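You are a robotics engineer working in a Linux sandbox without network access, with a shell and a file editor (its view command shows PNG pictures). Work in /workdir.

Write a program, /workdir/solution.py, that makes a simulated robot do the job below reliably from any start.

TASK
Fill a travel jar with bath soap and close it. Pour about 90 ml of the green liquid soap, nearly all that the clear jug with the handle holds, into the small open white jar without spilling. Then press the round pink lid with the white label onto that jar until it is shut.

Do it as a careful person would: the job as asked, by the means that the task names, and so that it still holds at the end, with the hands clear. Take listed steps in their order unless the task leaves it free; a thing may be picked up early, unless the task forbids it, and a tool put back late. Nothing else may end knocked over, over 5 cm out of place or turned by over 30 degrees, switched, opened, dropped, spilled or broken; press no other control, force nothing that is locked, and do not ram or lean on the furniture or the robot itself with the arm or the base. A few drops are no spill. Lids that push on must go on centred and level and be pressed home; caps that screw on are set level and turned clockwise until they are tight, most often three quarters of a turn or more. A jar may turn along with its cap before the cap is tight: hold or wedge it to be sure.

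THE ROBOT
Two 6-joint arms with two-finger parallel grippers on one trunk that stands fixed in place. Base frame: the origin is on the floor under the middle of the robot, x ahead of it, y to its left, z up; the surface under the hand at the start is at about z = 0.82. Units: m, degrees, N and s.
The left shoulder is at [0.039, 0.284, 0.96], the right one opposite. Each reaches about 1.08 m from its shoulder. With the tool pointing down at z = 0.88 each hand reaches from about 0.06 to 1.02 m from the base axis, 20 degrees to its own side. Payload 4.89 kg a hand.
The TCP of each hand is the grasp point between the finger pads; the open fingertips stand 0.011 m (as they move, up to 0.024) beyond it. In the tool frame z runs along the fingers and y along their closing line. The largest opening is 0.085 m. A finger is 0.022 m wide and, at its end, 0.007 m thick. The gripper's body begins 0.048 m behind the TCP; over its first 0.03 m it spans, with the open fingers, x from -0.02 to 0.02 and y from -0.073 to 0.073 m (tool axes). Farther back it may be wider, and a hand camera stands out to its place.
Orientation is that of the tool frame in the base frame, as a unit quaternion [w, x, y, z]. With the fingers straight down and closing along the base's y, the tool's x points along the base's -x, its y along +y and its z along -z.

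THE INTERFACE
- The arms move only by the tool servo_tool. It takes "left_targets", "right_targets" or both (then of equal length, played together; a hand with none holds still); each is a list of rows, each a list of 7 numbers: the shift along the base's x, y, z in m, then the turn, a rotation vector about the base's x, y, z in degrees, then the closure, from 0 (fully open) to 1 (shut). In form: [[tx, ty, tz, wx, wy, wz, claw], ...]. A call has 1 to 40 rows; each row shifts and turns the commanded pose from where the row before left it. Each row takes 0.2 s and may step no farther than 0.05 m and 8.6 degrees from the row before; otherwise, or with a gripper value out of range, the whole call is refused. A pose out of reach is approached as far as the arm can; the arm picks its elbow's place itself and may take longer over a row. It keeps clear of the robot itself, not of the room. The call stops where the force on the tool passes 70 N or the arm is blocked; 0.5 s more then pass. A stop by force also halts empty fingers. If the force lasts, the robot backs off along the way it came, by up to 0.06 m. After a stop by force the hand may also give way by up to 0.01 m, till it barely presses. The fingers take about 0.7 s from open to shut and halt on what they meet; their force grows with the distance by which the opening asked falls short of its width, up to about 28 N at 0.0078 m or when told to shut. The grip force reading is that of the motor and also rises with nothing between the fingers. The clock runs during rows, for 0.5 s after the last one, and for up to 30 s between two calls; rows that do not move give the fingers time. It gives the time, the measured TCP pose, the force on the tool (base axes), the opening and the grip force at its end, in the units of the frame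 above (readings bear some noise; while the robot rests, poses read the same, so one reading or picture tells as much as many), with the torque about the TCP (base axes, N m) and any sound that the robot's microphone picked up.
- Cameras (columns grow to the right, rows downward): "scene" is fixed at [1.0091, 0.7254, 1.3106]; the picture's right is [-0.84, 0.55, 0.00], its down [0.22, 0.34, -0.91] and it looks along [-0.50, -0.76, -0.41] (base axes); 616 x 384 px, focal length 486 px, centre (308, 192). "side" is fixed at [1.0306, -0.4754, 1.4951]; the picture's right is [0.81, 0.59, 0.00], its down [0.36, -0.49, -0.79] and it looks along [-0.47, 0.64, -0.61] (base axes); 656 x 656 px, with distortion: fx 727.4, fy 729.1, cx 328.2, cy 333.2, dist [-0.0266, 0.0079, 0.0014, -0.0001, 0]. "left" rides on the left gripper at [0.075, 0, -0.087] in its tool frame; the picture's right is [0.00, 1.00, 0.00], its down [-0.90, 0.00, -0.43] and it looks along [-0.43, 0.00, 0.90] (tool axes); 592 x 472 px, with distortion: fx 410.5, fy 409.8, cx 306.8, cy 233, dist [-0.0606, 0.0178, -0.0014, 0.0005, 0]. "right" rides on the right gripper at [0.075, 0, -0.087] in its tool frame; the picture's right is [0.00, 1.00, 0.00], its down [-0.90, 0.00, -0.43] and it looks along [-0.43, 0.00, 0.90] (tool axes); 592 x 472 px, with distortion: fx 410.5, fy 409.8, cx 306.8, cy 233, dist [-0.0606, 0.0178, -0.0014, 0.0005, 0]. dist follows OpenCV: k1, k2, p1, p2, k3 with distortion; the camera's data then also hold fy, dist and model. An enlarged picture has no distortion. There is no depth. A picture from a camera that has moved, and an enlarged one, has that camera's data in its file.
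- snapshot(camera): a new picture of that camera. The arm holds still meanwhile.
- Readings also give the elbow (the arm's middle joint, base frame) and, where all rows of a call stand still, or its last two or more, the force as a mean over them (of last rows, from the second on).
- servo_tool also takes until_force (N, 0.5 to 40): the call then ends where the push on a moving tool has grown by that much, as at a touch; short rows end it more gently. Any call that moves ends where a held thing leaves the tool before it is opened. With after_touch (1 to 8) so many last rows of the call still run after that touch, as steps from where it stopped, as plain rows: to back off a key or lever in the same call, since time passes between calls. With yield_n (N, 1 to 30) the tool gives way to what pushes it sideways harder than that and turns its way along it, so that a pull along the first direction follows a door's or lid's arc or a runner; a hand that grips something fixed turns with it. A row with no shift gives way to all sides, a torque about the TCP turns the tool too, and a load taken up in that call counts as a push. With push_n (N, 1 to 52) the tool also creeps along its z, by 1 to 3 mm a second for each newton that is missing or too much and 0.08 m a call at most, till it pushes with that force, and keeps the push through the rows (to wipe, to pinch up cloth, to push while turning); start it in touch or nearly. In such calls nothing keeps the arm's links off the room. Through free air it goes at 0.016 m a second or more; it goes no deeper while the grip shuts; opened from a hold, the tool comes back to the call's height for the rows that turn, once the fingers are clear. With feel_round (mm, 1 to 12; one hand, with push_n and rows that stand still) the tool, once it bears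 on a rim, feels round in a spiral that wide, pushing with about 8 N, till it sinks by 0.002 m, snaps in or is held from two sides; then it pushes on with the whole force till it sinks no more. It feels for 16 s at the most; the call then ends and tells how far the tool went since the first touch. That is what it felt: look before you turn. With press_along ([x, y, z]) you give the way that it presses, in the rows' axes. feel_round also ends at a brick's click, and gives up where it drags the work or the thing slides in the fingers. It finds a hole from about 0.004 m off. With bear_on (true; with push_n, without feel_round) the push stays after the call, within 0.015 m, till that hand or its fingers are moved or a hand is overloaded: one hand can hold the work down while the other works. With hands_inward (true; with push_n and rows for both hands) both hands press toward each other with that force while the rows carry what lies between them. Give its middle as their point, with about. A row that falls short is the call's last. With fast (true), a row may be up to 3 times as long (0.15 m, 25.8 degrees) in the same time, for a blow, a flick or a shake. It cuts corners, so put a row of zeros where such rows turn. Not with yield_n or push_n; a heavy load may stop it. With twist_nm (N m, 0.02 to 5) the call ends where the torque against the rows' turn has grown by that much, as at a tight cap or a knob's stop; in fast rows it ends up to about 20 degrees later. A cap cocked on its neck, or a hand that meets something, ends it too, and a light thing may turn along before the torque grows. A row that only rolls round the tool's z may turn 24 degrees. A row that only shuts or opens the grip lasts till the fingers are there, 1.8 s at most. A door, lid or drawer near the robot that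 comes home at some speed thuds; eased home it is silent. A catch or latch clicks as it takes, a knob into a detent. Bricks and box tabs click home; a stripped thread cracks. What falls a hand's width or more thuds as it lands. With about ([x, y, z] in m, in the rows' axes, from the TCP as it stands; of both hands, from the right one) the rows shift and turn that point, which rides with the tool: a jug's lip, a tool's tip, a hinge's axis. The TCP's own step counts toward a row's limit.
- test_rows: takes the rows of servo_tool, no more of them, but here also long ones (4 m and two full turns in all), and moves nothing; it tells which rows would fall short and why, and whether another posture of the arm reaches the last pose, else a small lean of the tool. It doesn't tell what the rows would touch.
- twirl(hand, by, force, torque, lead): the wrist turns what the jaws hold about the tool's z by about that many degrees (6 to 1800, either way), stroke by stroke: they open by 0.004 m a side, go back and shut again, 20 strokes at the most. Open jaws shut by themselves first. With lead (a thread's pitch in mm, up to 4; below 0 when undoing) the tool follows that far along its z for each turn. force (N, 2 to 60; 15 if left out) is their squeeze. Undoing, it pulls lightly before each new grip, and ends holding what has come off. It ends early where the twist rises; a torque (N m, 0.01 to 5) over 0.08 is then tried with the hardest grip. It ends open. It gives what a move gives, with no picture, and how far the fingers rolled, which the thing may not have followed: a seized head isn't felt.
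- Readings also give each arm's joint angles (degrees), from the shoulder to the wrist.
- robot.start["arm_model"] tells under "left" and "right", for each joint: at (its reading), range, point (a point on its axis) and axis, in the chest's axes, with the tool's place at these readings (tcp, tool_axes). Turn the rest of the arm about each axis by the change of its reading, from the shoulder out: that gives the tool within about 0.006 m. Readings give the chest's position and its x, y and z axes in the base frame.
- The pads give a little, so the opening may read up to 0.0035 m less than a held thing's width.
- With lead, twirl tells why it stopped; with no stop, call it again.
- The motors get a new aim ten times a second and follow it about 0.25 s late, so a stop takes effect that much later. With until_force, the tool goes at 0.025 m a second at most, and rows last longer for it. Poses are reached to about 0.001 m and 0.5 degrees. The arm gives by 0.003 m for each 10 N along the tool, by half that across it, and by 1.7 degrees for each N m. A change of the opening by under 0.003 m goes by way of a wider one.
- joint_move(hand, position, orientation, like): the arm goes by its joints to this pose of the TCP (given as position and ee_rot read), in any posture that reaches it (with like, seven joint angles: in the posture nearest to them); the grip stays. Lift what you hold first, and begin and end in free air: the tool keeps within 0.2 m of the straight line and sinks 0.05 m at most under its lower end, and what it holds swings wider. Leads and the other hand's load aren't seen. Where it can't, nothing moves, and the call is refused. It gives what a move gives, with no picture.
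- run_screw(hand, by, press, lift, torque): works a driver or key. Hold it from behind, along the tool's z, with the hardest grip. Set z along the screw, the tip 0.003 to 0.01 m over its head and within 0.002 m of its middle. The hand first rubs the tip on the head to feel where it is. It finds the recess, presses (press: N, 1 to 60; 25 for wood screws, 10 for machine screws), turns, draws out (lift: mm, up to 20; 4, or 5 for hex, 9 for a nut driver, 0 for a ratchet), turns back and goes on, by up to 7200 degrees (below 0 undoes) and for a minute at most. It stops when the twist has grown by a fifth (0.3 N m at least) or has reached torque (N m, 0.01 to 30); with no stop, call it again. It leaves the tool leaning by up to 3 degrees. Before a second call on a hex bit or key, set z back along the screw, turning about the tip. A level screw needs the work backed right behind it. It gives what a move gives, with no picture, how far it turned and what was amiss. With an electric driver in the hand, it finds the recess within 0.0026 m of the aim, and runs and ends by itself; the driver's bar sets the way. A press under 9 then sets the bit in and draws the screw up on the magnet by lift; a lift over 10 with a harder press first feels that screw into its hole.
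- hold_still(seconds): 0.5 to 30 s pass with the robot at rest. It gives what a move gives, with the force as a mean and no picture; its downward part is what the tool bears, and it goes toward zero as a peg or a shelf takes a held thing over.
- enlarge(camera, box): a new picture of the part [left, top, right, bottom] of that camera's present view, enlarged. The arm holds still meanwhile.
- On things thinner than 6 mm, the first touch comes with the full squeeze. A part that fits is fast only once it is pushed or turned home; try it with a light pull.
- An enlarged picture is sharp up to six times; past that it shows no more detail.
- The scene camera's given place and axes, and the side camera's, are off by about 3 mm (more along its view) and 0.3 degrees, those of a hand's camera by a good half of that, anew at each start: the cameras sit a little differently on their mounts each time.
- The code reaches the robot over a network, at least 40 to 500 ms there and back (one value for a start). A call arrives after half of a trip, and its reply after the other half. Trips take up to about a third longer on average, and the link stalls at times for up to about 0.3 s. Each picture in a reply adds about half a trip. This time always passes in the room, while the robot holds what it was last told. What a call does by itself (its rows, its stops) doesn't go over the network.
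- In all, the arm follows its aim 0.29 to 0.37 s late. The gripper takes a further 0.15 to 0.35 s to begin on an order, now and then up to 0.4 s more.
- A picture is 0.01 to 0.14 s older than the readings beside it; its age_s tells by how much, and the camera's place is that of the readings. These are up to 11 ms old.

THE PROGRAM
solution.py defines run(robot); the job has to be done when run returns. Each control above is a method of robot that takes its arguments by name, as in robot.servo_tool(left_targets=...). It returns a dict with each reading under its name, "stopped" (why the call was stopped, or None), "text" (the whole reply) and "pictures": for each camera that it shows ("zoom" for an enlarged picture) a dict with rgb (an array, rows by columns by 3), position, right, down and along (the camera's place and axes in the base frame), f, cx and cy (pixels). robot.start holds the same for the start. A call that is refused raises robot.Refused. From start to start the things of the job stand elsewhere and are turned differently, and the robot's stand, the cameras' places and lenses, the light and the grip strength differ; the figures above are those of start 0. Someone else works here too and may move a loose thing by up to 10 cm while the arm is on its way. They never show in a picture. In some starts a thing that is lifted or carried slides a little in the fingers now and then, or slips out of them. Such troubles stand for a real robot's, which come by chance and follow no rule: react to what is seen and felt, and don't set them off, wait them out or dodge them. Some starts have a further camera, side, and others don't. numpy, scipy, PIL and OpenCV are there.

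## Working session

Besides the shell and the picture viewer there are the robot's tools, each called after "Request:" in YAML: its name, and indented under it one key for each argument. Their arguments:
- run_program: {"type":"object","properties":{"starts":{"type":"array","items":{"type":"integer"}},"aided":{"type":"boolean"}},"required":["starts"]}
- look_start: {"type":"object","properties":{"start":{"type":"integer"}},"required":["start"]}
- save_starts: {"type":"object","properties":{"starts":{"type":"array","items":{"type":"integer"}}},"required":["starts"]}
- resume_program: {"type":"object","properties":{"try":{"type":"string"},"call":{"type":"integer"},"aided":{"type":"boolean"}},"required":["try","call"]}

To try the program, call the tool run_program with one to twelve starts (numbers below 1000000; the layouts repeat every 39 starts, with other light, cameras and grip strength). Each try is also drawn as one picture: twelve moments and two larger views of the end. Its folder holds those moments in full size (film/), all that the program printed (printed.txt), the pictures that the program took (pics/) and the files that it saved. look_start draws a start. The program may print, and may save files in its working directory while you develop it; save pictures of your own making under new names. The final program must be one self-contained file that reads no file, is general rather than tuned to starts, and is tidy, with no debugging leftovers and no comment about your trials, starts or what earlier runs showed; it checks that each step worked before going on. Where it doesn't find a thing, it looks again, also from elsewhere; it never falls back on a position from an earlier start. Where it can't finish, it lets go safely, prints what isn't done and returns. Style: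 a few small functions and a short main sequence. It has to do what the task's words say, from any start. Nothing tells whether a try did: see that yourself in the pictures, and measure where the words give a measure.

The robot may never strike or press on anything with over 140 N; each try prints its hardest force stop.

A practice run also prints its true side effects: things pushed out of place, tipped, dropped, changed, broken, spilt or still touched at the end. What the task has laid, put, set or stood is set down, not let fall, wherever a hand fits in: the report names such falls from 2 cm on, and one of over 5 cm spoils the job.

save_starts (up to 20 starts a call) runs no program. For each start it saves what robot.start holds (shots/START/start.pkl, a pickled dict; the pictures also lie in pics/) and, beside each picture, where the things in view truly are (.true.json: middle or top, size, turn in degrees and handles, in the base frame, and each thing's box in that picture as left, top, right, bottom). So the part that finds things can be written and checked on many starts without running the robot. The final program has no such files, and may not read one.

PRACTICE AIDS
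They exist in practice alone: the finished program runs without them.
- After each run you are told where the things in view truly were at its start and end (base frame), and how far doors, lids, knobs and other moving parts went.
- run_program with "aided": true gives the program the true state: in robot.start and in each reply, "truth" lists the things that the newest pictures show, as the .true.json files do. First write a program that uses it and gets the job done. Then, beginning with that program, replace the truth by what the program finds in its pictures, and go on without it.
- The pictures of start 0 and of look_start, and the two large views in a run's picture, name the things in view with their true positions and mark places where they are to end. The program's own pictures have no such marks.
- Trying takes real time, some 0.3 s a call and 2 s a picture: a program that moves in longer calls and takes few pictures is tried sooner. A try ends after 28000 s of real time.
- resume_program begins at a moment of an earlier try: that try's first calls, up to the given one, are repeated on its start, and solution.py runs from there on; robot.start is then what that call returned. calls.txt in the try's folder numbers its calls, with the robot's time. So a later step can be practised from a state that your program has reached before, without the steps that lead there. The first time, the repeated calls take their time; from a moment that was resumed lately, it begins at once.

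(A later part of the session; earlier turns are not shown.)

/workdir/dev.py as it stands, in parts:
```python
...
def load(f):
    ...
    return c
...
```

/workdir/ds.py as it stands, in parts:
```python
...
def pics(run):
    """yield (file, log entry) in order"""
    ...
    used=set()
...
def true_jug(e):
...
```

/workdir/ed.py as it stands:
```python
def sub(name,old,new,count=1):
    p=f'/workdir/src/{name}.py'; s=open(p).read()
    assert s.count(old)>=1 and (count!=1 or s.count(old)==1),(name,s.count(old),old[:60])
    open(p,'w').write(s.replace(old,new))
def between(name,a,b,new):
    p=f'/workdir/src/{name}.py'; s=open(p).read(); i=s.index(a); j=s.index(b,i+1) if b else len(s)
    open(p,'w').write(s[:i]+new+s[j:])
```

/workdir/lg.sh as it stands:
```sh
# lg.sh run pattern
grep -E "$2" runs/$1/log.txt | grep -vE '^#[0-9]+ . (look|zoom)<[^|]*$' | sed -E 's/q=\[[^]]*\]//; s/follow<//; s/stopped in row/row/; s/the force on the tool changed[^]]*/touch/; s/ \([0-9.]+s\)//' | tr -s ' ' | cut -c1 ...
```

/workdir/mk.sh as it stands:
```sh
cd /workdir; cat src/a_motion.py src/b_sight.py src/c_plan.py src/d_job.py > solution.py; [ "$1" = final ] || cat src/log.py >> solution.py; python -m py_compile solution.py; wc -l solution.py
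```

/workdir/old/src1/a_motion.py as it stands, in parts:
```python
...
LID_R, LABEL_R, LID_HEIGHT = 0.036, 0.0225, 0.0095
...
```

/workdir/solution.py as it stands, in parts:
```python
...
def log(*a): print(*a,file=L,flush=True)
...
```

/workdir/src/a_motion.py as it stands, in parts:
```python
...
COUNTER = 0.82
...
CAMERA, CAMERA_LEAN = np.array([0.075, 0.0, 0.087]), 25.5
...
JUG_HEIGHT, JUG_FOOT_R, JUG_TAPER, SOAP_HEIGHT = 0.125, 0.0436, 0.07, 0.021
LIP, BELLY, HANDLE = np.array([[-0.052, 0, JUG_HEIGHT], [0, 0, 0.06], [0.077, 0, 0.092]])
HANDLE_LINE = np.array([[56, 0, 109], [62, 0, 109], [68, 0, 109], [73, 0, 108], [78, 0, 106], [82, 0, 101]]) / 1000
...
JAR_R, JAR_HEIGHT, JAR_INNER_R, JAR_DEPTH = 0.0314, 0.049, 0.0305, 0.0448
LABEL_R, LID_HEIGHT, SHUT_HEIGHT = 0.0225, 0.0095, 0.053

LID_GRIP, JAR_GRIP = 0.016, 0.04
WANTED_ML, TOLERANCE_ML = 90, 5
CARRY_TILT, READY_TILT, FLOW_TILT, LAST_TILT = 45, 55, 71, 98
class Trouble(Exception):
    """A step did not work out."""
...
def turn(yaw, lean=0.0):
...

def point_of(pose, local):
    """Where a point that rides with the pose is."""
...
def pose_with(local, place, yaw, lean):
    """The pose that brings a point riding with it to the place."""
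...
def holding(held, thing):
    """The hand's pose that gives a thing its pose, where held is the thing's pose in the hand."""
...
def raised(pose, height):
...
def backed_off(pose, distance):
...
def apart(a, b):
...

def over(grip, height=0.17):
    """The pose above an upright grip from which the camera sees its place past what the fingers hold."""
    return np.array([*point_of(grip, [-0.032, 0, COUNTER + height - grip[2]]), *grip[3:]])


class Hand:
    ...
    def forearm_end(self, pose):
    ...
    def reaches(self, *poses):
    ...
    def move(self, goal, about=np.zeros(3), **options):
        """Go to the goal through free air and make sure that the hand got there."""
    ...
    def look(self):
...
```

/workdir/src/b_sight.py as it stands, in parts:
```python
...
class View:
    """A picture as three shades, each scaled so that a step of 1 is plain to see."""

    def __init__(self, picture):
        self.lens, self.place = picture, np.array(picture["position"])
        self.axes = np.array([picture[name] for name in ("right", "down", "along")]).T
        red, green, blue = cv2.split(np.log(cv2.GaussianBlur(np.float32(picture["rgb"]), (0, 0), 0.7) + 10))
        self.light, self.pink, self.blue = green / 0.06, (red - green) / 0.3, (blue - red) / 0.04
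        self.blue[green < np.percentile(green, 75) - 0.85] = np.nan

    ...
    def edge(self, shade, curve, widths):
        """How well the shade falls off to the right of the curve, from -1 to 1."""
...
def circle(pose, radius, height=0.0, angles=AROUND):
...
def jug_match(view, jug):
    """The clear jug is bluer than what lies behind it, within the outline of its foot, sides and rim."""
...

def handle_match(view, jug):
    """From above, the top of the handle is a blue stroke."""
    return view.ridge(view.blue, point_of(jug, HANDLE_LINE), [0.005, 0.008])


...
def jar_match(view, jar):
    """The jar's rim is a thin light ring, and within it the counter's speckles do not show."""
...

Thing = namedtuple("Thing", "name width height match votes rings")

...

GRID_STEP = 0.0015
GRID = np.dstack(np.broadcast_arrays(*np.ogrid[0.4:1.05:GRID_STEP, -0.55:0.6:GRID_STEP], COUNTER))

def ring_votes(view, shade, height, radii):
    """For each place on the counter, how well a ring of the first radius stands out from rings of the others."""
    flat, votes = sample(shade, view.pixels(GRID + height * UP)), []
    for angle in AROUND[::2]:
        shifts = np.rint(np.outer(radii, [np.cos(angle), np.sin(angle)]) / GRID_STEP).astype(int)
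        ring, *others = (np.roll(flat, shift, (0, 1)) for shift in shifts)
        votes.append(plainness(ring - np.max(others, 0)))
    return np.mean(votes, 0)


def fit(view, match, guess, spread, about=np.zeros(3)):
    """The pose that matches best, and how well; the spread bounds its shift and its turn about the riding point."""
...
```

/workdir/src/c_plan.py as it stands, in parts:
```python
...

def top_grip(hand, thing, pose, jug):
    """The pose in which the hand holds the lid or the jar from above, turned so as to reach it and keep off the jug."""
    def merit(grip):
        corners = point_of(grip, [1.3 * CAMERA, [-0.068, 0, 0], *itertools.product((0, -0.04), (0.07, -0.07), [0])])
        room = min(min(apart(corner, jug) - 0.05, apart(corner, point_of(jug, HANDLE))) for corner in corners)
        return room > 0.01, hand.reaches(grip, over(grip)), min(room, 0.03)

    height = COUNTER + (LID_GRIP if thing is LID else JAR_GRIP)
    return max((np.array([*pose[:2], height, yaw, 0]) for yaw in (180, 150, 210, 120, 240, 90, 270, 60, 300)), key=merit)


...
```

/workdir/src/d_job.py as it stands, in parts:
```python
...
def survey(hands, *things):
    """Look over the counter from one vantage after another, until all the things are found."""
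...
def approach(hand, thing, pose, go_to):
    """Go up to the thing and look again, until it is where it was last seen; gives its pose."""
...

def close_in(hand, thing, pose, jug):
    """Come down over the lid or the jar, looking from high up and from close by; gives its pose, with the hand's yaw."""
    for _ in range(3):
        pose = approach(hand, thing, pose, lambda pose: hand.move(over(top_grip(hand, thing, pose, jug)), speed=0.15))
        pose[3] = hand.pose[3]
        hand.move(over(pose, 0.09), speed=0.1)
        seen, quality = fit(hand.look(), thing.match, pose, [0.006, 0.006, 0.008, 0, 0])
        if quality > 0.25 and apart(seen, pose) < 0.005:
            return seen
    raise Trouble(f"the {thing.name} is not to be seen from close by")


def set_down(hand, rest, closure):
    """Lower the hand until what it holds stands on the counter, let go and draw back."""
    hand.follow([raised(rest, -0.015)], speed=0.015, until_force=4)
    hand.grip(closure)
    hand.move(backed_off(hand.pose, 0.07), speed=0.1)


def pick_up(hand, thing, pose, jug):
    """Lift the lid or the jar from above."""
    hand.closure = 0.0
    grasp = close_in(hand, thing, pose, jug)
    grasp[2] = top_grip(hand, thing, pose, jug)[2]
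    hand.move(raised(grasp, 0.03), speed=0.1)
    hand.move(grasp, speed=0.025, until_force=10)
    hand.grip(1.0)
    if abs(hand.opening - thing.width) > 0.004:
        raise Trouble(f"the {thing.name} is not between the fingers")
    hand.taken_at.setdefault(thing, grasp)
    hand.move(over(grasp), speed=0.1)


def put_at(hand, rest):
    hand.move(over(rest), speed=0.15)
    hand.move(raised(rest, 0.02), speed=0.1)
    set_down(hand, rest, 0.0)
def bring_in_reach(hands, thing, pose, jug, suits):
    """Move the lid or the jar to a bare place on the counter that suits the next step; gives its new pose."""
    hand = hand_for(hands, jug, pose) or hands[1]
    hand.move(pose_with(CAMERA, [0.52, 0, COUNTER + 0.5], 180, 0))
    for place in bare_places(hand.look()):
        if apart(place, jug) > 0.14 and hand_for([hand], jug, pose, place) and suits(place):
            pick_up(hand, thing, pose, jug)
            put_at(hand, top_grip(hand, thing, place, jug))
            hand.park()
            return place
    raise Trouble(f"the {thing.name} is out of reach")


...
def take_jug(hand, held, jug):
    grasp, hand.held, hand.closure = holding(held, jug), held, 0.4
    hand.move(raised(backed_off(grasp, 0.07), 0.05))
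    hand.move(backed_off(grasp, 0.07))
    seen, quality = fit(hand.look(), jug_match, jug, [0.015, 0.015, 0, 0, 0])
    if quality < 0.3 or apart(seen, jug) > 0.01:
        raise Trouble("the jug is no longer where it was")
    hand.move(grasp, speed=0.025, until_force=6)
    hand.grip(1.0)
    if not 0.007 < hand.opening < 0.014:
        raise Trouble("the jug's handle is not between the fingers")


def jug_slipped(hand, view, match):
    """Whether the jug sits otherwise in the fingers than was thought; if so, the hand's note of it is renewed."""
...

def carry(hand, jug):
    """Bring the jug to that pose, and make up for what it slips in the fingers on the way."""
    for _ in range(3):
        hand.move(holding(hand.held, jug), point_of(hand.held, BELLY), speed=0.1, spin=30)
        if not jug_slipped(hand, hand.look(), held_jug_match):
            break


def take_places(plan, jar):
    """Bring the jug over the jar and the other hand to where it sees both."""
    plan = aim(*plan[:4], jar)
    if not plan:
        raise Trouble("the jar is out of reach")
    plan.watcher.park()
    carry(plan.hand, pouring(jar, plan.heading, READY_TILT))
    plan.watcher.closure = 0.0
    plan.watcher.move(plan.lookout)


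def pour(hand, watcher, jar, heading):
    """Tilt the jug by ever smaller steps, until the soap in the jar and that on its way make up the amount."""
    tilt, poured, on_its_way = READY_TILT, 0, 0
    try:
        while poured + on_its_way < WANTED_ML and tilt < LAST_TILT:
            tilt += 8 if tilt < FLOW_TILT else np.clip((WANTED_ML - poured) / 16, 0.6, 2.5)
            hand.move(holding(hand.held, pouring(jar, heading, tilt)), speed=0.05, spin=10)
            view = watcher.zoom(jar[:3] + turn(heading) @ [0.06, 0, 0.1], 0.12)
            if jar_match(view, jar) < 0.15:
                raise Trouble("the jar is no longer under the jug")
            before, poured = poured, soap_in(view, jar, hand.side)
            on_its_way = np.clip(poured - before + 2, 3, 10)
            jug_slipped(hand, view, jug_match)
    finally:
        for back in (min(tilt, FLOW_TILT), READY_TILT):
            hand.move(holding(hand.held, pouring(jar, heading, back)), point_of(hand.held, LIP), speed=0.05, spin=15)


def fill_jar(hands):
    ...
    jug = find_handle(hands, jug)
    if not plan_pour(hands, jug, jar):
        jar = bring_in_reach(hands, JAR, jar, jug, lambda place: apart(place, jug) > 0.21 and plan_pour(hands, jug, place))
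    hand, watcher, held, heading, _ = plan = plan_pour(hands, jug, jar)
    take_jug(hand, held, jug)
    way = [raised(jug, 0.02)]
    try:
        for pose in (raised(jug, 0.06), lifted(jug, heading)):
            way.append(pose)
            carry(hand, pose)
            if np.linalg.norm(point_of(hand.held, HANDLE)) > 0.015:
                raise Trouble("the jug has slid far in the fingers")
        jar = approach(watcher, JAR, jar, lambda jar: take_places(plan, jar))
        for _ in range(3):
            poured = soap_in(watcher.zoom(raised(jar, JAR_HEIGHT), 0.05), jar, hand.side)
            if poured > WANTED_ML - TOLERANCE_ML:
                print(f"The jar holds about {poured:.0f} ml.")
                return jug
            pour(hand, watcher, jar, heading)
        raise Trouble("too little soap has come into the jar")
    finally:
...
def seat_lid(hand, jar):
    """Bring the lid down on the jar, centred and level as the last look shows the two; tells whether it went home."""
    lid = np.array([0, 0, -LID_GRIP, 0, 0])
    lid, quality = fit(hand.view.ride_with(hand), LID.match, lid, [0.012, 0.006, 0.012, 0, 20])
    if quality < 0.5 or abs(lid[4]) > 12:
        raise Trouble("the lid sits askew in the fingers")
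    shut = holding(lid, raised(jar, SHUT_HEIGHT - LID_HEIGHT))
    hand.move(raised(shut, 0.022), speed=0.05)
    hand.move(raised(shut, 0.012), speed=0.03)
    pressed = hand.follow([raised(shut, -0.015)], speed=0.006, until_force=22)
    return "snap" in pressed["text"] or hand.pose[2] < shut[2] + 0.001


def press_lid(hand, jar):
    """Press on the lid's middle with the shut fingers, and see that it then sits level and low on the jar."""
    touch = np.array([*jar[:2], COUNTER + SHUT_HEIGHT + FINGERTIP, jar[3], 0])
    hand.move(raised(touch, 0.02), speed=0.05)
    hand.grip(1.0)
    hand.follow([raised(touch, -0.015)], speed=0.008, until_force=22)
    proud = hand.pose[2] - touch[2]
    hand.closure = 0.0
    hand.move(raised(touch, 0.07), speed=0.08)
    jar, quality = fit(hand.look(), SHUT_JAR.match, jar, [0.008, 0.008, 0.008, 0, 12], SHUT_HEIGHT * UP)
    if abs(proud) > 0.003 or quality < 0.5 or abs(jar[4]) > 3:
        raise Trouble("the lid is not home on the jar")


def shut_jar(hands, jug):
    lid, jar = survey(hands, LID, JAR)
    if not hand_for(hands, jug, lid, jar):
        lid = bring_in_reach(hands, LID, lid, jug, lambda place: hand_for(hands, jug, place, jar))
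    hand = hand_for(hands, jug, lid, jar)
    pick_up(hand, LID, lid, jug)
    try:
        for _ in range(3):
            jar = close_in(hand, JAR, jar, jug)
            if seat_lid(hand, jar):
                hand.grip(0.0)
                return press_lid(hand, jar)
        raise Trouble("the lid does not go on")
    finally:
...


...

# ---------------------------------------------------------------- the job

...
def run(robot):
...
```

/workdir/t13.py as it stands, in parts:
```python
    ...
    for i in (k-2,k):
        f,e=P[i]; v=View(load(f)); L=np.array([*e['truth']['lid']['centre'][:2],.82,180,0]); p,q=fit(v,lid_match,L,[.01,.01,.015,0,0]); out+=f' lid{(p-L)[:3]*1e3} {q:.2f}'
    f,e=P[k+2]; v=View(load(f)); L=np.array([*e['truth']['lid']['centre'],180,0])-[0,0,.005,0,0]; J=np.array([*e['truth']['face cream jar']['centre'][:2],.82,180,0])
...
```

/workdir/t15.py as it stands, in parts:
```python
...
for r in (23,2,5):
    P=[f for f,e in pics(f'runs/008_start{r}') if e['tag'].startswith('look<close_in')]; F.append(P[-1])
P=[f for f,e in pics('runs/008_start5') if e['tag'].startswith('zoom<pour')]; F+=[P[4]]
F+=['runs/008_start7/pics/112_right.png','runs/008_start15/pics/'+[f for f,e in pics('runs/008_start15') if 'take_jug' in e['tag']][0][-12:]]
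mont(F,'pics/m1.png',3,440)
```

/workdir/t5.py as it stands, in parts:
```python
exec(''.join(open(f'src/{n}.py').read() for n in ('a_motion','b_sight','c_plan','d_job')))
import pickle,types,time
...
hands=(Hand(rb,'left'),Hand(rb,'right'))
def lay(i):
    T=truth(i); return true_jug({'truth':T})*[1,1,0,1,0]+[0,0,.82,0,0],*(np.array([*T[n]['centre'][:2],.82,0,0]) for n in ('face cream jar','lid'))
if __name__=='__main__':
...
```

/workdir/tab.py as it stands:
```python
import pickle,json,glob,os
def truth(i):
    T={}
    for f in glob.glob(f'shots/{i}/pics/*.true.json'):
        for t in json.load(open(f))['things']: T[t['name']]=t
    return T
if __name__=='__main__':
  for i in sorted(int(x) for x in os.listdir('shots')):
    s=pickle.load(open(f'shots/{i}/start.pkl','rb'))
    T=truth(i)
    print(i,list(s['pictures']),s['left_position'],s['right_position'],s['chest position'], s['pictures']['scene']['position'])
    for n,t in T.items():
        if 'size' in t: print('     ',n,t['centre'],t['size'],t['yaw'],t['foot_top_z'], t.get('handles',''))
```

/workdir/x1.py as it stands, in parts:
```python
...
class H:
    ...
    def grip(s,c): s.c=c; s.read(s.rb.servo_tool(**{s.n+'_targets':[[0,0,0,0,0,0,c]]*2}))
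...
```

```bash
cd /workdir && cat > t17.py <<'E'
from t5 import *
import glob
np.set_printoptions(precision=1,suppress=True)
for r in (2,5,10,21,23):
    f,e=[(f,e) for f,e in pics(f'runs/008_start{r}') if e['tag'].startswith('look<close_in')][-1]
    v=View(load(f)); J=np.array([*e['truth']['face cream jar']['centre'][:2],.82,0,0]); out=f'{r:3d}'
    p,q=fit(v,jar_match,J,[.006,.006,.008,0,0]); out+=f' rim {(p-J)[:3]*1e3} {q:.2f}'
    for rad in (.0295,.0305):
        m=lambda v,p:-v.edge(v.pink,circle(p,rad,.036),[.0003,.001,.002])
        p,q=fit(v,m,J,[.006,.006,.008,0,0]); out+=f' | {(p-J)[:3]*1e3} {q:.2f}'
    m2=lambda v,p:jar_match(v,p)-.5*v.edge(v.pink,circle(p,.0305,.036),[.003])
    p,q=fit(v,m2,J,[.006,.006,.008,0,0]); out+=f' | both {(p-J)[:3]*1e3} {q:.2f}'
    out+=' off '+str([round(fit(v,m2,J+[dx,dy,0,0,0],[.006,.006,.008,0,0])[1],2) for dx,dy in((.03,0),(0,.03),(-.03,0),(0,-.03))]).replace('np.float64','')
    print(out)
E
python t17.py
```

```text
  2 rim [-1.3 -1.1  0.3] 0.41 | [-1.  -1.3 -0.8] 0.31 | [-0.2 -2.6 -5.5] 0.30 | both [-1.3 -1.1  0.3] 0.59 off [(-0.16), (-0.07), (-0.05), (-0.14)]
  5 rim [-0.4 -1.  -0.4] 0.43 | [ 0.1 -1.2  1. ] 0.37 | [ 0.8 -2.5 -3.9] 0.36 | both [-0.4 -1.  -0.4] 0.67 off [(-0.13), (-0.04), (-0.06), (-0.12)]
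 10 rim [-0.3 -0.2 -2. ] 0.42 | [ 0.7 -0.5 -3.7] 0.45 | [ 2.  -1.3 -8. ] 0.44 | both [-0.3 -0.1 -2.6] 0.68 off [(-0.13), (-0.04), (-0.04), (-0.1)]
 21 rim [ 1.1  1.1 -0.5] 0.46 | [ 1.4  1.2 -0.5] 0.35 | [ 2.9  1.1 -5.2] 0.35 | both [ 1.   1.1 -0.3] 0.63 off [(-0.11), (-0.1), (-0.08), (-0.06)]
 23 rim [-1.2 -0.5  1.6] 0.18 | [-0.7 -0.9 -0.2] 0.34 | [-1.5 -2.2 -4.9] 0.33 | both [-1.2 -0.5 -1.4] 0.37 off [(-0.04), (-0.07), (-0.21), (-0.14)]
```

```bash
cd /workdir && cat > t16.py <<'E'
from t5 import *
import glob
from multiprocessing import Pool
np.set_printoptions(precision=1,suppress=True)
def one(r):
    P=pics(r)
    if '006' in r:
        Q=[(f,e) for f,e in P if e['cam'] in('left','right') and abs(e['hands'][e['cam']][2]-.051)<.002][:1]
    else: Q=[(f,e) for f,e in P if 'take_jug' in e['tag']][:1]
    for f,e in Q:
        v=View(load(f)); J=true_jug(e); J[2]=.82; out=f'{r[5:]:12s}'
        for k in (10,):
            g=-k*v.pink
            m=lambda v,p: jug_match(v,p)+v.edge(g,circle(p,.043,.021),[.001,.003])
            p,q=fit(v,m,J,[.01,.01,0,0,0]); out+=f' | {(p-J)[:2]*1e3} {q:.2f}'
            out+=' off '+' '.join('%.2f'%max(fit(v,m,J+[*turn(J[3]+a)[:2,0]*d,0,0,0],[.01,.01,0,0,0])[1] for a in (0,90,180,225)) for d in (.025,.05))
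        return out
print('\n'.join(filter(None,Pool(4).map(one,sorted(glob.glob('runs/00[68]*'))))))
E
python t16.py
```

```text
006_start0   | [-0.4  2.3] 0.90 off 0.54 0.27
006_start1   | [-2.  -4.3] 1.10 off 0.57 0.24
006_start10  | [-0.9  0.7] 0.87 off 0.61 0.28
006_start17  | [-0.8 -3.6] 0.91 off 0.49 0.18
006_start2   | [ 3.2 -2.6] 1.09 off 0.57 0.23
006_start22  | [3.6 2.7] 1.03 off 0.71 0.23
006_start3   | [ 0.  -0.3] 1.17 off 0.65 0.20
006_start5   | [1.5 1.4] 1.31 off 0.77 0.28
006_start7   | [ 2.7 -3.2] 1.01 off 0.57 0.26
008_start0   | [-0.6  2.5] 0.89 off 0.58 0.29
008_start10  | [-0.1  1.5] 0.89 off 0.58 0.27
008_start15  | [-4.3 -0.8] 0.65 off 0.31 0.18
008_start2   | [ 2.6 -2.5] 1.06 off 0.54 0.24
008_start21  | [2.6 5.9] 0.81 off 0.48 0.31
008_start23  | [ 1.1 -4.3] 1.08 off 0.55 0.26
008_start5   | [1.5 0.8] 1.17 off 0.72 0.25
008_start7   | [ 2.2 -3.4] 1.03 off 0.56 0.22
008_start8   | [2.8 1.1] 1.03 off 0.56 0.20
```

```bash
cd /workdir && cp -r src old/src_008 && cat > e1.py <<'E'
from ed import *
sub('a_motion','def over(grip, height=0.17):','def over(grip, height):')
sub('a_motion','LID_GRIP, JAR_GRIP = 0.016, 0.04\n','# Heights of the hand: where it grips, where what it holds clears the jar, and where that clears the jug.\nLID_GRIP, JAR_GRIP, LOW, HIGH = 0.016, 0.04, 0.085, 0.175\n\n')
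sub('a_motion','LIP, BELLY, HANDLE = np.array([[-0.052, 0, JUG_HEIGHT], [0, 0, 0.06], [0.077, 0, 0.092]])','LIP, TOE, BELLY, HANDLE = np.array([[-0.052, 0, JUG_HEIGHT], [-JUG_FOOT_R, 0, 0], [0, 0, 0.06], [0.077, 0, 0.092]])')
sub('a_motion','LABEL_R, LID_HEIGHT, SHUT_HEIGHT = 0.0225, 0.0095, 0.053','LID_R, LABEL_R, LID_HEIGHT, SHUT_HEIGHT = 0.036, 0.0225, 0.0095, 0.053')
sub('b_sight','as three shades','as four shades')
sub('b_sight','''        self.light, self.pink, self.blue = green / 0.06, (red - green) / 0.3, (blue - red) / 0.04
''','''        self.light, self.pink = green / 0.06, (red - green) / 0.3
        self.green, self.blue = (green - red) / 0.03, (blue - red) / 0.04
''')
sub('b_sight','def handle_match','''def standing_jug_match(view, jug):
    """While the jug stands, the soap in it is a green disc."""
    return jug_match(view, jug) + view.edge(view.green, circle(jug, 0.043, SOAP_HEIGHT), [0.001, 0.003])


def handle_match''')
between('b_sight','Thing = namedtuple','GRID_STEP =','''def full_jar_match(view, jar):
    return jar_match(view, jar) - view.edge(view.pink, circle(jar, JAR_INNER_R, 0.036), [0.003]) / 2


def lid_match(view, lid):
    """The lid's label is a white disc on pink."""
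    return -view.edge(view.pink, circle(lid, LABEL_R, LID_HEIGHT), [0.0003, 0.001, 0.004])


def shut_jar_match(view, jar):
    return lid_match(view, backed_off(jar, SHUT_HEIGHT - LID_HEIGHT))


def upturned_lid_match(view, lid):
    return view.edge(view.pink, circle(lid, LID_R, 0.8 * LID_HEIGHT), [0.001, 0.004])


# Each of a thing's rings has a shade, a height, its radius and the radii of the rings that it stands out from.
Thing = namedtuple("Thing", "name width height match votes rings")
JUG = Thing("jug", 0.2, JUG_HEIGHT, jug_match, 0.42, lambda view: [
    (1.5 * view.blue, JUG_HEIGHT, 0.049, 0.055), (0.3 * view.green, SOAP_HEIGHT, 0.038, 0.049)])
JAR = Thing("jar", 0.064, JAR_HEIGHT, jar_match, 0.25, lambda view: [
    (view.light, JAR_HEIGHT, 0.031, 0.026, 0.035)])
FULL_JAR = Thing("filled jar", 0.064, JAR_HEIGHT, full_jar_match, 0.25, JAR.rings)
SHUT_JAR = Thing("shut jar", 2 * LID_R, SHUT_HEIGHT, shut_jar_match, 0.45, lambda view: [
    (view.pink, SHUT_HEIGHT, 0.03, 0.018, 0.043)])
LID = Thing("lid", 2 * LID_R, LID_HEIGHT, lid_match, 0.45, lambda view: [
    (view.pink, LID_HEIGHT, 0.03, 0.018, 0.043)])
UPTURNED_LID = Thing("lid", 2 * LID_R, LID_HEIGHT, upturned_lid_match, 0.6, lambda view: [
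    (view.pink, LID_HEIGHT, 0.03, 0.043), (view.pink, LID_HEIGHT, 0.018, 0.043)])

''')
sub('b_sight','def ring_votes(view, shade, height, radii):','def ring_votes(view, shade, height, *radii):')
between('c_plan','def top_grip',None,'''def room_beside(jug, points):
    """How far the nearest of the points keeps off the jug and its handle."""
    return min(min(apart(point, jug) - 0.052, apart(point, point_of(jug, HANDLE)) - 0.01) for point in points)


def top_grip(hand, thing, pose, jug):
    """The pose in which the hand holds the lid or the jar from above, turned so as to reach it and keep off the jug."""
    def merit(grip):
        corners = [1.3 * CAMERA, [-0.068, 0, 0], *itertools.product((0, -0.04), (0.07, -0.07), [0])]
        room = room_beside(jug, point_of(grip, corners))
        return room > 0.008, hand.reaches(grip, over(grip, HIGH)), min(room, 0.025)

    height = COUNTER + (LID_GRIP if thing.height == LID_HEIGHT else JAR_GRIP)
    return max((np.array([*pose[:2], height, yaw, 0]) for yaw in (180, 150, 210, 120, 240, 90, 270, 60, 300)), key=merit)


def hand_for(hands, jug, *places):
    """The nearer of the hands that reach all these places from above, or None."""
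    able = (hand for hand in hands if hand.reaches(*(over(top_grip(hand, LID, place, jug), HIGH) for place in places)))
    return min(able, key=lambda hand: apart(hand.shoulder, places[0]), default=None)


def plan_flip(hands, lid, jar, jug):
    """A hand, a flat grip on the upturned lid and the pose that then stands it on edge, leaning over; or None."""
    middle = [-0.006, 0, -0.012]
    for hand, askew in itertools.product(hands[::-1], (0, 15)):
        bearing = 180 - hand.side * (90 + askew)
        grasp = pose_with(middle, [*lid[:2], COUNTER + 0.007], bearing - 180, -63)
        on_edge = pose_with(middle, [*lid[:2], COUNTER + LID_R], bearing, 42)
        lane = np.linspace(grasp, backed_off(grasp, 0.35))
        if (room_beside(jug, lane) > 0.1 and min(apart(point, jar) for point in lane) > 0.12
                and hand.reaches(grasp, raised(on_edge, 0.1)) and hand.forearm_end(grasp)[2] > COUNTER + 0.09):
            return hand, grasp, on_edge
    return None
''')
between('d_job','def close_in','def set_down','''def travel(hand, goal, jug):
    """Bring the upright hand to a low goal: straight, so that nothing could fall far, or else over the jug."""
    if hand.pose[2] > COUNTER + LOW + 0.04 or room_beside(jug, np.linspace(hand.pose, goal)) < 0.07:
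        hand.move(raised(hand.pose, max(0, COUNTER + HIGH - hand.pose[2])))
        hand.move(raised(goal, HIGH - LOW))
    hand.move(goal, speed=0.15)


def close_in(hand, thing, pose, jug):
    """Look at the lid or the jar from just above, and search for it if need be; gives its pose, with the hand's yaw."""
    for _ in range(3):
        travel(hand, over(top_grip(hand, thing, pose, jug), LOW), jug)
        pose = np.array([*pose[:2], COUNTER, hand.pose[3], 0])
        seen, quality = fit(hand.look(), thing.match, pose, [0.009, 0.009, 0.008, 0, 0])
        if quality > 0.2 and apart(seen, pose) < 0.008:
            return seen
        pose = approach(hand, thing, pose, lambda pose: hand.move(over(top_grip(hand, thing, pose, jug), HIGH)))
    raise Trouble(f"the {thing.name} is not to be seen from close by")


''')
sub('d_job','''    hand.move(over(grasp), speed=0.1)


def put_at(hand, rest):
    hand.move(over(rest), speed=0.15)
''','''    hand.move(over(grasp, LOW), speed=0.1)


def put_at(hand, rest, jug):
    travel(hand, over(rest, LOW), jug)
''')
sub('d_job','put_at(hand, top_grip(hand, thing, place, jug))','put_at(hand, top_grip(hand, thing, place, jug), jug)')
sub('d_job','''    seen, quality = fit(hand.look(), jug_match, jug, [0.015, 0.015, 0, 0, 0])
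    if quality < 0.3 or''','''    seen, quality = fit(hand.look(), standing_jug_match, jug, [0.015, 0.015, 0, 0, 0])
    if quality < 0.4 or''')
sub('d_job','''        raise Trouble("the jug's handle is not between the fingers")
''','''        raise Trouble("the jug's handle is not between the fingers")
    hand.taken_at[JUG] = grasp
''')
between('d_job','def carry','def take_places','''def hold_for(hand, jug):
    """The hand's pose for that pose of the jug; one that has swung far in the fingers stays tipped on its toe."""
    lean = min(jug[4], hand.held[4] + hand.taken_at[JUG][4] + 12)
    return holding(hand.held, pose_with(TOE, point_of(jug, TOE), jug[3], lean))


def carry(hand, jug, leeway=0.015):
    """Bring the jug to that pose and make up for what it slips in the fingers on the way, up to the leeway."""
    for _ in range(3):
        hand.move(hold_for(hand, jug), point_of(hand.held, BELLY), speed=0.1, spin=30)
        if not jug_slipped(hand, hand.look(), held_jug_match):
            break
        if np.linalg.norm(point_of(hand.held, HANDLE)) > leeway:
            raise Trouble("the jug has slid far in the fingers")


''')
sub('d_job','jar_match(view, jar) < 0.15','jar_match(view, jar) < 0.02')
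sub('d_job','''            way.append(pose)
            carry(hand, pose)
            if np.linalg.norm(point_of(hand.held, HANDLE)) > 0.015:
                raise Trouble("the jug has slid far in the fingers")
''','''            carry(hand, pose)
            way.append(pose)
''')
sub('d_job','''                carry(hand, pose)
            set_down(hand, holding(hand.held, jug), 0.4)''','''                carry(hand, pose, np.inf)
            set_down(hand, hold_for(hand, jug), 0.4)''')
sub('d_job','LID.match','lid_match'); sub('d_job','SHUT_JAR.match','shut_jar_match')
sub('d_job','raised(shut, -0.015)','raised(shut, -0.02)')
between('d_job','def shut_jar','# ---------------------------------------------------------------- the job','''def turn_lid_over(hands, jug):
    """Take the upturned lid from the side, roll it past upright and let it tip over from its edge."""
    lid, jar = survey(hands, UPTURNED_LID, FULL_JAR)
    if not plan_flip(hands, lid, jar, jug):
        lid = bring_in_reach(hands, UPTURNED_LID, lid, jug, lambda place: plan_flip(hands, place, jar, jug))
    hand, grasp, on_edge = plan_flip(hands, lid, jar, jug)
    hand.move(raised(grasp, HIGH))
    hand.move(raised(grasp, 0.03))
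    hand.move(grasp, speed=0.025, until_force=10)
    hand.grip(1.0)
    for pose in (raised(grasp, 0.06), raised(on_edge, 0.03)):
        hand.move(pose, speed=0.1)
    set_down(hand, on_edge, 0.0)


def shut_jar(hands, jug):
    try:
        lid, jar = survey(hands, LID, FULL_JAR)
    except Trouble:
        turn_lid_over(hands, jug)
        raise Trouble("the lid lay upside down") from None
    if not hand_for(hands, jug, lid, jar):
        lid = bring_in_reach(hands, LID, lid, jug, lambda place: hand_for(hands, jug, place, jar))
    hand = hand_for(hands, jug, lid, jar)
    pick_up(hand, LID, lid, jug)
    try:
        for _ in range(3):
            jar = close_in(hand, FULL_JAR, jar, jug)
            if seat_lid(hand, jar):
                hand.grip(0.0)
                return press_lid(hand, jar)
            hand.move(raised(hand.pose, 0.02), speed=0.03)
        raise Trouble("the lid does not go on")
    finally:
        if hand.closure and hand.opening > 0.065:
            put_at(hand, hand.taken_at[LID], jug)


def put_jar_back(hands, hand, jug):
    pick_up(hand, SHUT_JAR, *survey(hands, SHUT_JAR), jug)
    put_at(hand, hand.taken_at[JAR], jug)
    close_in(hand, SHUT_JAR, hand.taken_at[JAR], jug)


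''')
E
python e1.py && sh mk.sh && python t5.py | cut -c1-80 | awk 'NR%2{printf "%-82s",$0;next}1' | head -14; cat > t18.py <<'E'
from t5 import *
for i in range(27):
    jug,jar,lid=lay(i); print(i,[ (lambda p:p and p[0].name[0]+str(int(p[2][3])))(plan_flip(hands,lid+(jar-lid)*k,jar,jug)) for k in (0,.4,.7)],end='; ')
E
python t18.py
```

```text
823 solution.py
0 [ 0.748 -0.034] ('left', -15, 270, 190, 52) ('right', 180, 180) spans 795 863   1 [ 0.744 -0.05 ] ('left', -30, 270, 190, 52) ('right', 180, 180) 
2 [ 0.888 -0.263] ('right', -30, 90, 155, 52) ('right', 180, 120)                 3 [ 0.621 -0.015] ('left', -30, 270, 190, 52) ('right', 180, 180) 
4 [ 0.774 -0.025] ('left', -30, 270, 190, 52) ('right', 180, 180)                 5 [0.788 0.013] ('left', -30, 270, 190, 52) ('right', 180, 120) 
6 [0.642 0.062] ('left', -30, 270, 190, 52) ('right', 180, 180)                   7 [0.77  0.177] ('left', -30, 270, 190, 60) None 
8 [ 0.873 -0.228] None ('right', 180, 120) spans 421 434 676 957 [957, 920, 876,  9 [0.575 0.115] ('left', -30, 270, 190, 52) ('right', 180, 180) 
10 [ 0.739 -0.015] ('right', -30, 90, 170, 52) ('right', 180, 150)                11 [0.685 0.049] ('left', -30, 270, 190, 52) ('right', 180, 180) 
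12 [ 0.655 -0.056] ('left', -30, 270, 190, 52) ('right', 180, 180)                13 [0.741 0.008] ('left', -30, 270, 190, 52) ('right', 180, 180) 
14 [ 0.742 -0.016] ('left', -30, 270, 190, 52) ('right', 180, 180)                15 [0.798 0.079] ('left', -15, 270, 190, 52) ('left', 270, 150) spans 783 851 63
16 [0.802 0.043] ('left', -30, 270, 190, 52) None                                 17 [0.642 0.151] ('left', -30, 270, 190, 52) ('right', 180, 180) 
18 [ 0.643 -0.013] ('left', -30, 270, 190, 52) ('right', 180, 180)                19 [ 0.659 -0.005] ('left', -30, 270, 190, 52) ('right', 180, 180) 
20 [ 0.693 -0.05 ] ('left', -30, 270, 190, 52) ('right', 180, 180)                21 [0.801 0.106] ('left', -30, 270, 190, 52) None 
22 [0.555 0.018] ('left', -30, 270, 190, 52) ('right', 180, 180)                  23 [0.6   0.168] ('left', -30, 270, 190, 52) ('right', 180, 60) 
24 [ 0.795 -0.077] ('left', -15, 270, 190, 52) ('right', 180, 180) spans 397 432  25 [ 0.692 -0.073] ('left', -30, 270, 190, 52) ('right', 180, 180) 
26 [0.733 0.106] ('left', -30, 270, 190, 52) ('right', 180, 120)                  True True True True True True True 
0 ['r270', None, None]; 1 ['r270', None, None]; 2 ['r270', None, None]; 3 ['r270', None, None]; 4 ['r270', None, None]; 5 ['r270', 'r270', None]; 6 ['r270', 'r270', None]; 7 ['r270', 'r270', None]; 8 ['r270', None, None]; 9 ['r270', 'r270', None]; 10 ['r270', None, None]; 11 ['r270', None, None]; 12 ['r270', 'r270', None]; 13 ['r270', 'r270', None]; 14 ['r270', 'r270', None]; 15 ['r270', 'r270', None]; 16 ['r270', 'r270', None]; 17 ['r270', 'r270', None]; 18 ['r270', 'r270', None]; 19 ['r270', None, None]; 20 ['r270', None, None]; 21 ['r270', None, None]; 22 ['r270', 'r270', None]; 23 ['r270', 'r270', None]; 24 ['r270', None, None]; 25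 ['r270', None, None]; 26 ['r270', 'r270', None]; 
```

```bash
cd /workdir && cat > mkt.sh <<'E'
# mkt.sh 'body of run' : logged build with another main sequence
cd /workdir; (cat src/a_motion.py src/b_sight.py src/c_plan.py src/d_job.py; printf '\n\ndef run(robot):\n    hands = Hand(robot, "left"), Hand(robot, "right")\n    %s\n' "$1"; cat src/log.py) > solution.py; python -m py_compile solution.py
E
sh mkt.sh 'attempt(shut_jar, hands, np.array([.731,.37,.82,157,0]))'; sed -n 88,91p runs/008_start7/calls.txt; grep -E '^#(89|90|91) ' runs/008_start7/log.txt | cut -c1-120
```

```text
88 144.8 s servo_tool
89 146.0 s servo_tool
90 149.5 s servo_tool
91 151.9 s servo_tool
#89 r follow<park t=146.0 p=[0.7492, 0.0047, 1.0298] w=0.0517 F=[0.3, 0.6, 0.0] q=[41, 87, 90, 22] 
#90 r follow<move<park t=149.5 p=[0.4219, -0.3836, 1.1207] w=0.0517 F=[-0.3, 0.5, -0.4] q=[110, 89, 90, -16] 
#91 r follow<move<survey t=151.9 p=[0.6419, -0.1985, 1.2428] w=0.0854 F=[0.7, -0.9, -1.2] q=[45, 62, 89, 8] 
```

Request:
resume_program:
  try: "008_start7"
  call: 90
  aided: true

```text
start 7: the program ran to its end; ended at 275 s after 65 calls; force stops 0; side effects: none; picture: runs/011_start7/film.png
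truly, at the start (base frame, m): water jug middle [0.713, 0.378, 0.883], turned 67.0 degrees; face cream jar middle [0.77, 0.177, 0.845], turned -61.0 degrees; lid middle [0.75, -0.18, 0.825], turned 0.0 degrees
truly, at the end (base frame, m): water jug middle [0.714, 0.376, 0.883], turned 67.0 degrees; face cream jar middle [0.768, 0.177, 0.845], turned -59.0 degrees; hand towel middle [0.38, -0.666, 1.06], its own corners [[0.569, -0.655, 0.871], [0.193, -0.661, 0.874], [0.195, -0.685, 0.902], [0.554, -0.682, 0.905]], 5% lying open
truly, parts that move: hair dryer switch slides from 0 (shut) to 12 (open) mm: -0 at the start, -0 to -0 on the way, -0 at the end; makeup drawer slides from 0 (shut) to 370 (open) mm: 0 at the start, 0 to 0 on the way, 0 at the end; curling iron clamp turns from 0 (shut) to 18 (open) degrees: -0 at the start, -0 to -0 on the way, -0 at the end; jewelry cleaner start key slides from 0 (shut) to 2 (open) mm: -0 at the start, -0 to -0 on the way, -0 at the end; jewelry cleaner lid turns from 0 (shut) to 105 (open) degrees: -0 at the start, -0 to -0 on the way, -0 at the end; hair drawer slides from 0 (shut) to 370 (open) mm: 0 at the start, 0 to 0 on the way, 0 at the end; curling iron switch slides from 0 (shut) to 12 (open) mm: 0 at the start, 0 to 0 on the way, 0 at the end
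Trying again, as the lid lay upside down.
```

```bash
cd /workdir && sh lg.sh 011_start7 'upturned|turn_lid|set_down|seat_lid|full_jar|lid_match' 215 | tail -27
```

```text
 fit full_jar_match [0.7707 0.1783 0.82 0. 0. ] q=0.75
 fit upturned_lid_match [0.7682 0.0499 0.82 0. 0. ] q=0.84
 fit full_jar_match [0.7705 0.1786 0.82 0. 0. ] q=0.78
#26 r move<turn_lid_over t=195.3 p=[0.7661, 0.0438, 1.011] w=0.0852 F=[-0.5, -0.1, 1.3] | lid ([0.768, 0.049, 0.825], -35.0, 180)
#27 r move<turn_lid_over t=196.8 p=[0.7721, 0.0404, 0.8706] w=0.0852 F=[1.0, 0.4, -0.1] 
#28 r move<turn_lid_over t=198.9 p=[0.7665, 0.0431, 0.8365] w=0.0852 F=[0.0, 0.5, -0.1] 
#29 r grip<turn_lid_over<shut_jar t=201.0 p=[0.7665, 0.0429, 0.8372] w=0.0708 F=[-0.1, 0.5, 1.4] | lid ([0.767, 0.049, 0.825], -35.0, 180)
#30 r move<turn_lid_over t=202.4 p=[0.7674, 0.0406, 0.8967] w=0.0708 F=[0.1, 0.3, -0.6] | lid ([0.767, 0.047, 0.884], -35.0, 180)
#31 r move<turn_lid_over t=209.2 p=[0.7679, 0.0388, 0.8914] w=0.0708 F=[0.0, -0.8, 0.0] | lid ([0.768, 0.053, 0.889], -169.0, 75)
#32 r set_down<turn_lid_over t=212.7 p=[0.7674, 0.0377, 0.8578] w=0.0708 F=[0.8, -0.5, 1.6] ['row 15 (right hand): touch] | lid ([0.767, 0.051, 0.855], -170.0, 75)
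#33 r grip<set_down<turn_lid_over t=214.2 p=[0.7674, 0.0377, 0.8578] w=0.0853 F=[-0.2, -0.5, 0.7] | lid ([0.775, 0.027, 0.825], -143.0, 0)
#34 r move<set_down t=215.7 p=[0.7688, -0.0081, 0.9117] w=0.0853 F=[-0.5, -0.5, -0.5] 
 fit lid_match [0.7752 0.0275 0.82 0. 0. ] q=0.74
 fit full_jar_match [0.7688 0.1738 0.82 0. 0. ] q=1.13
 fit lid_match [ 0.7737 0.0248 0.819 180. 0. ] q=0.74
 fit full_jar_match [ 0.7681 0.1747 0.8211 179.8854 0. ] q=0.64
 fit lid_match [-0.0011 0.002 -0.0172 0. 0.1444] q=0.75
#55 l move<seat_lid t=250.5 p=[0.7662, 0.1775, 0.9023] w=0.0704 F=[0.8, -0.1, -0.2] | lid ([0.768, 0.177, 0.896], -146.0, 0)
#56 l move<seat_lid t=251.6 p=[0.7668, 0.1774, 0.8935] w=0.0704 F=[0.5, -0.4, 0.3] | lid ([0.769, 0.177, 0.887], -146.0, 0)
#57 l seat_lid<shut_jar t=257.4 p=[0.7676, 0.1773, 0.8741] w=0.0704 F=[0.4, 0.0, 2.1] ['heard: snap', 'row 26 (left hand): touch] | jar ([0.769, 0.177, 0.845], -59.0, 0) | lid ([0.769, 0.177, 0.868], -146.0, 0)
```

View /workdir/runs/011_start7/film.png

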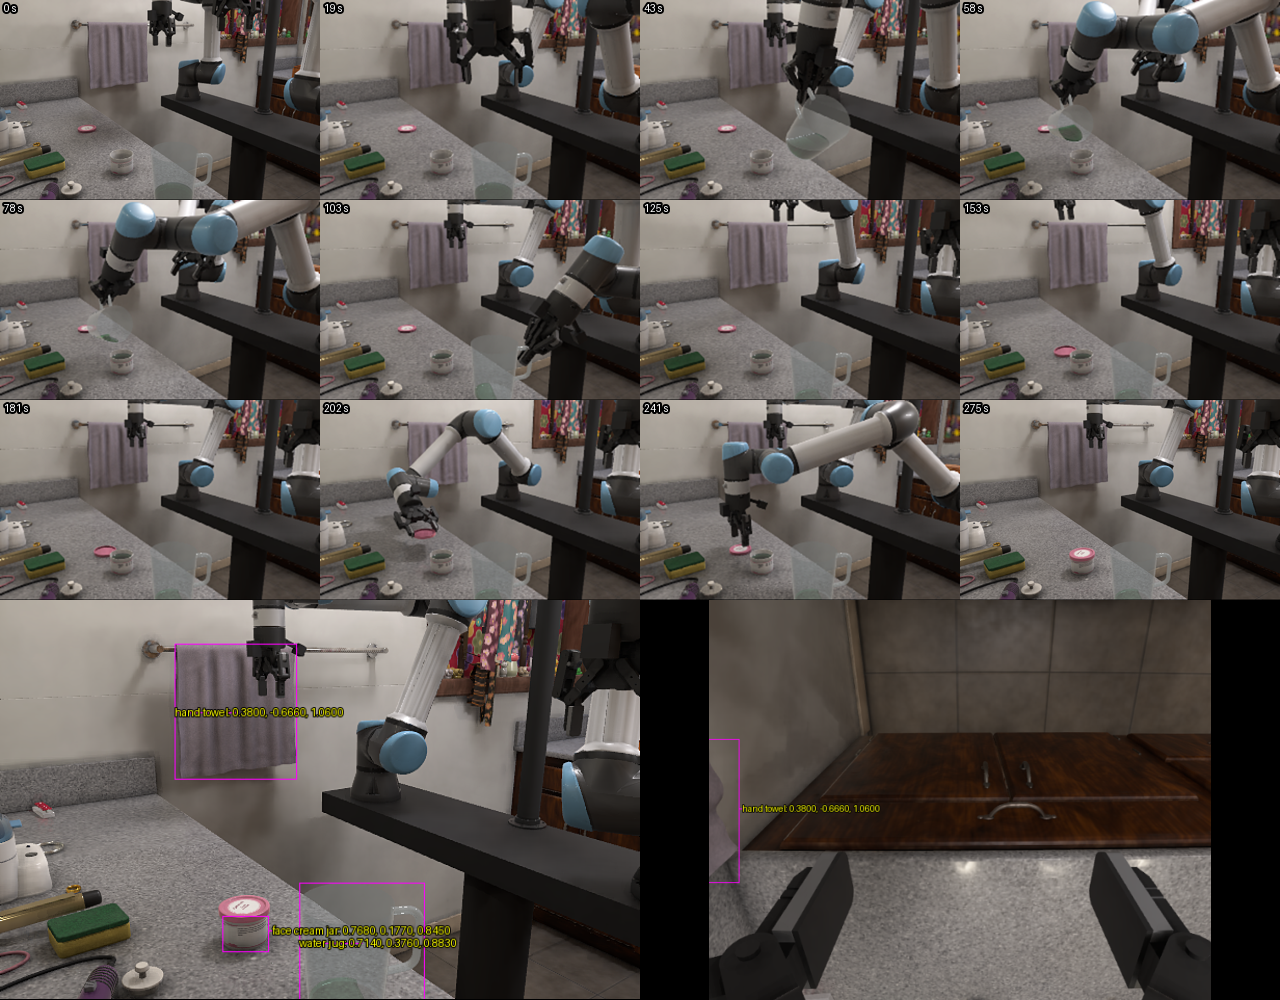

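```bash
cd /workdir && sh mk.sh
```

```text
823 solution.py
```

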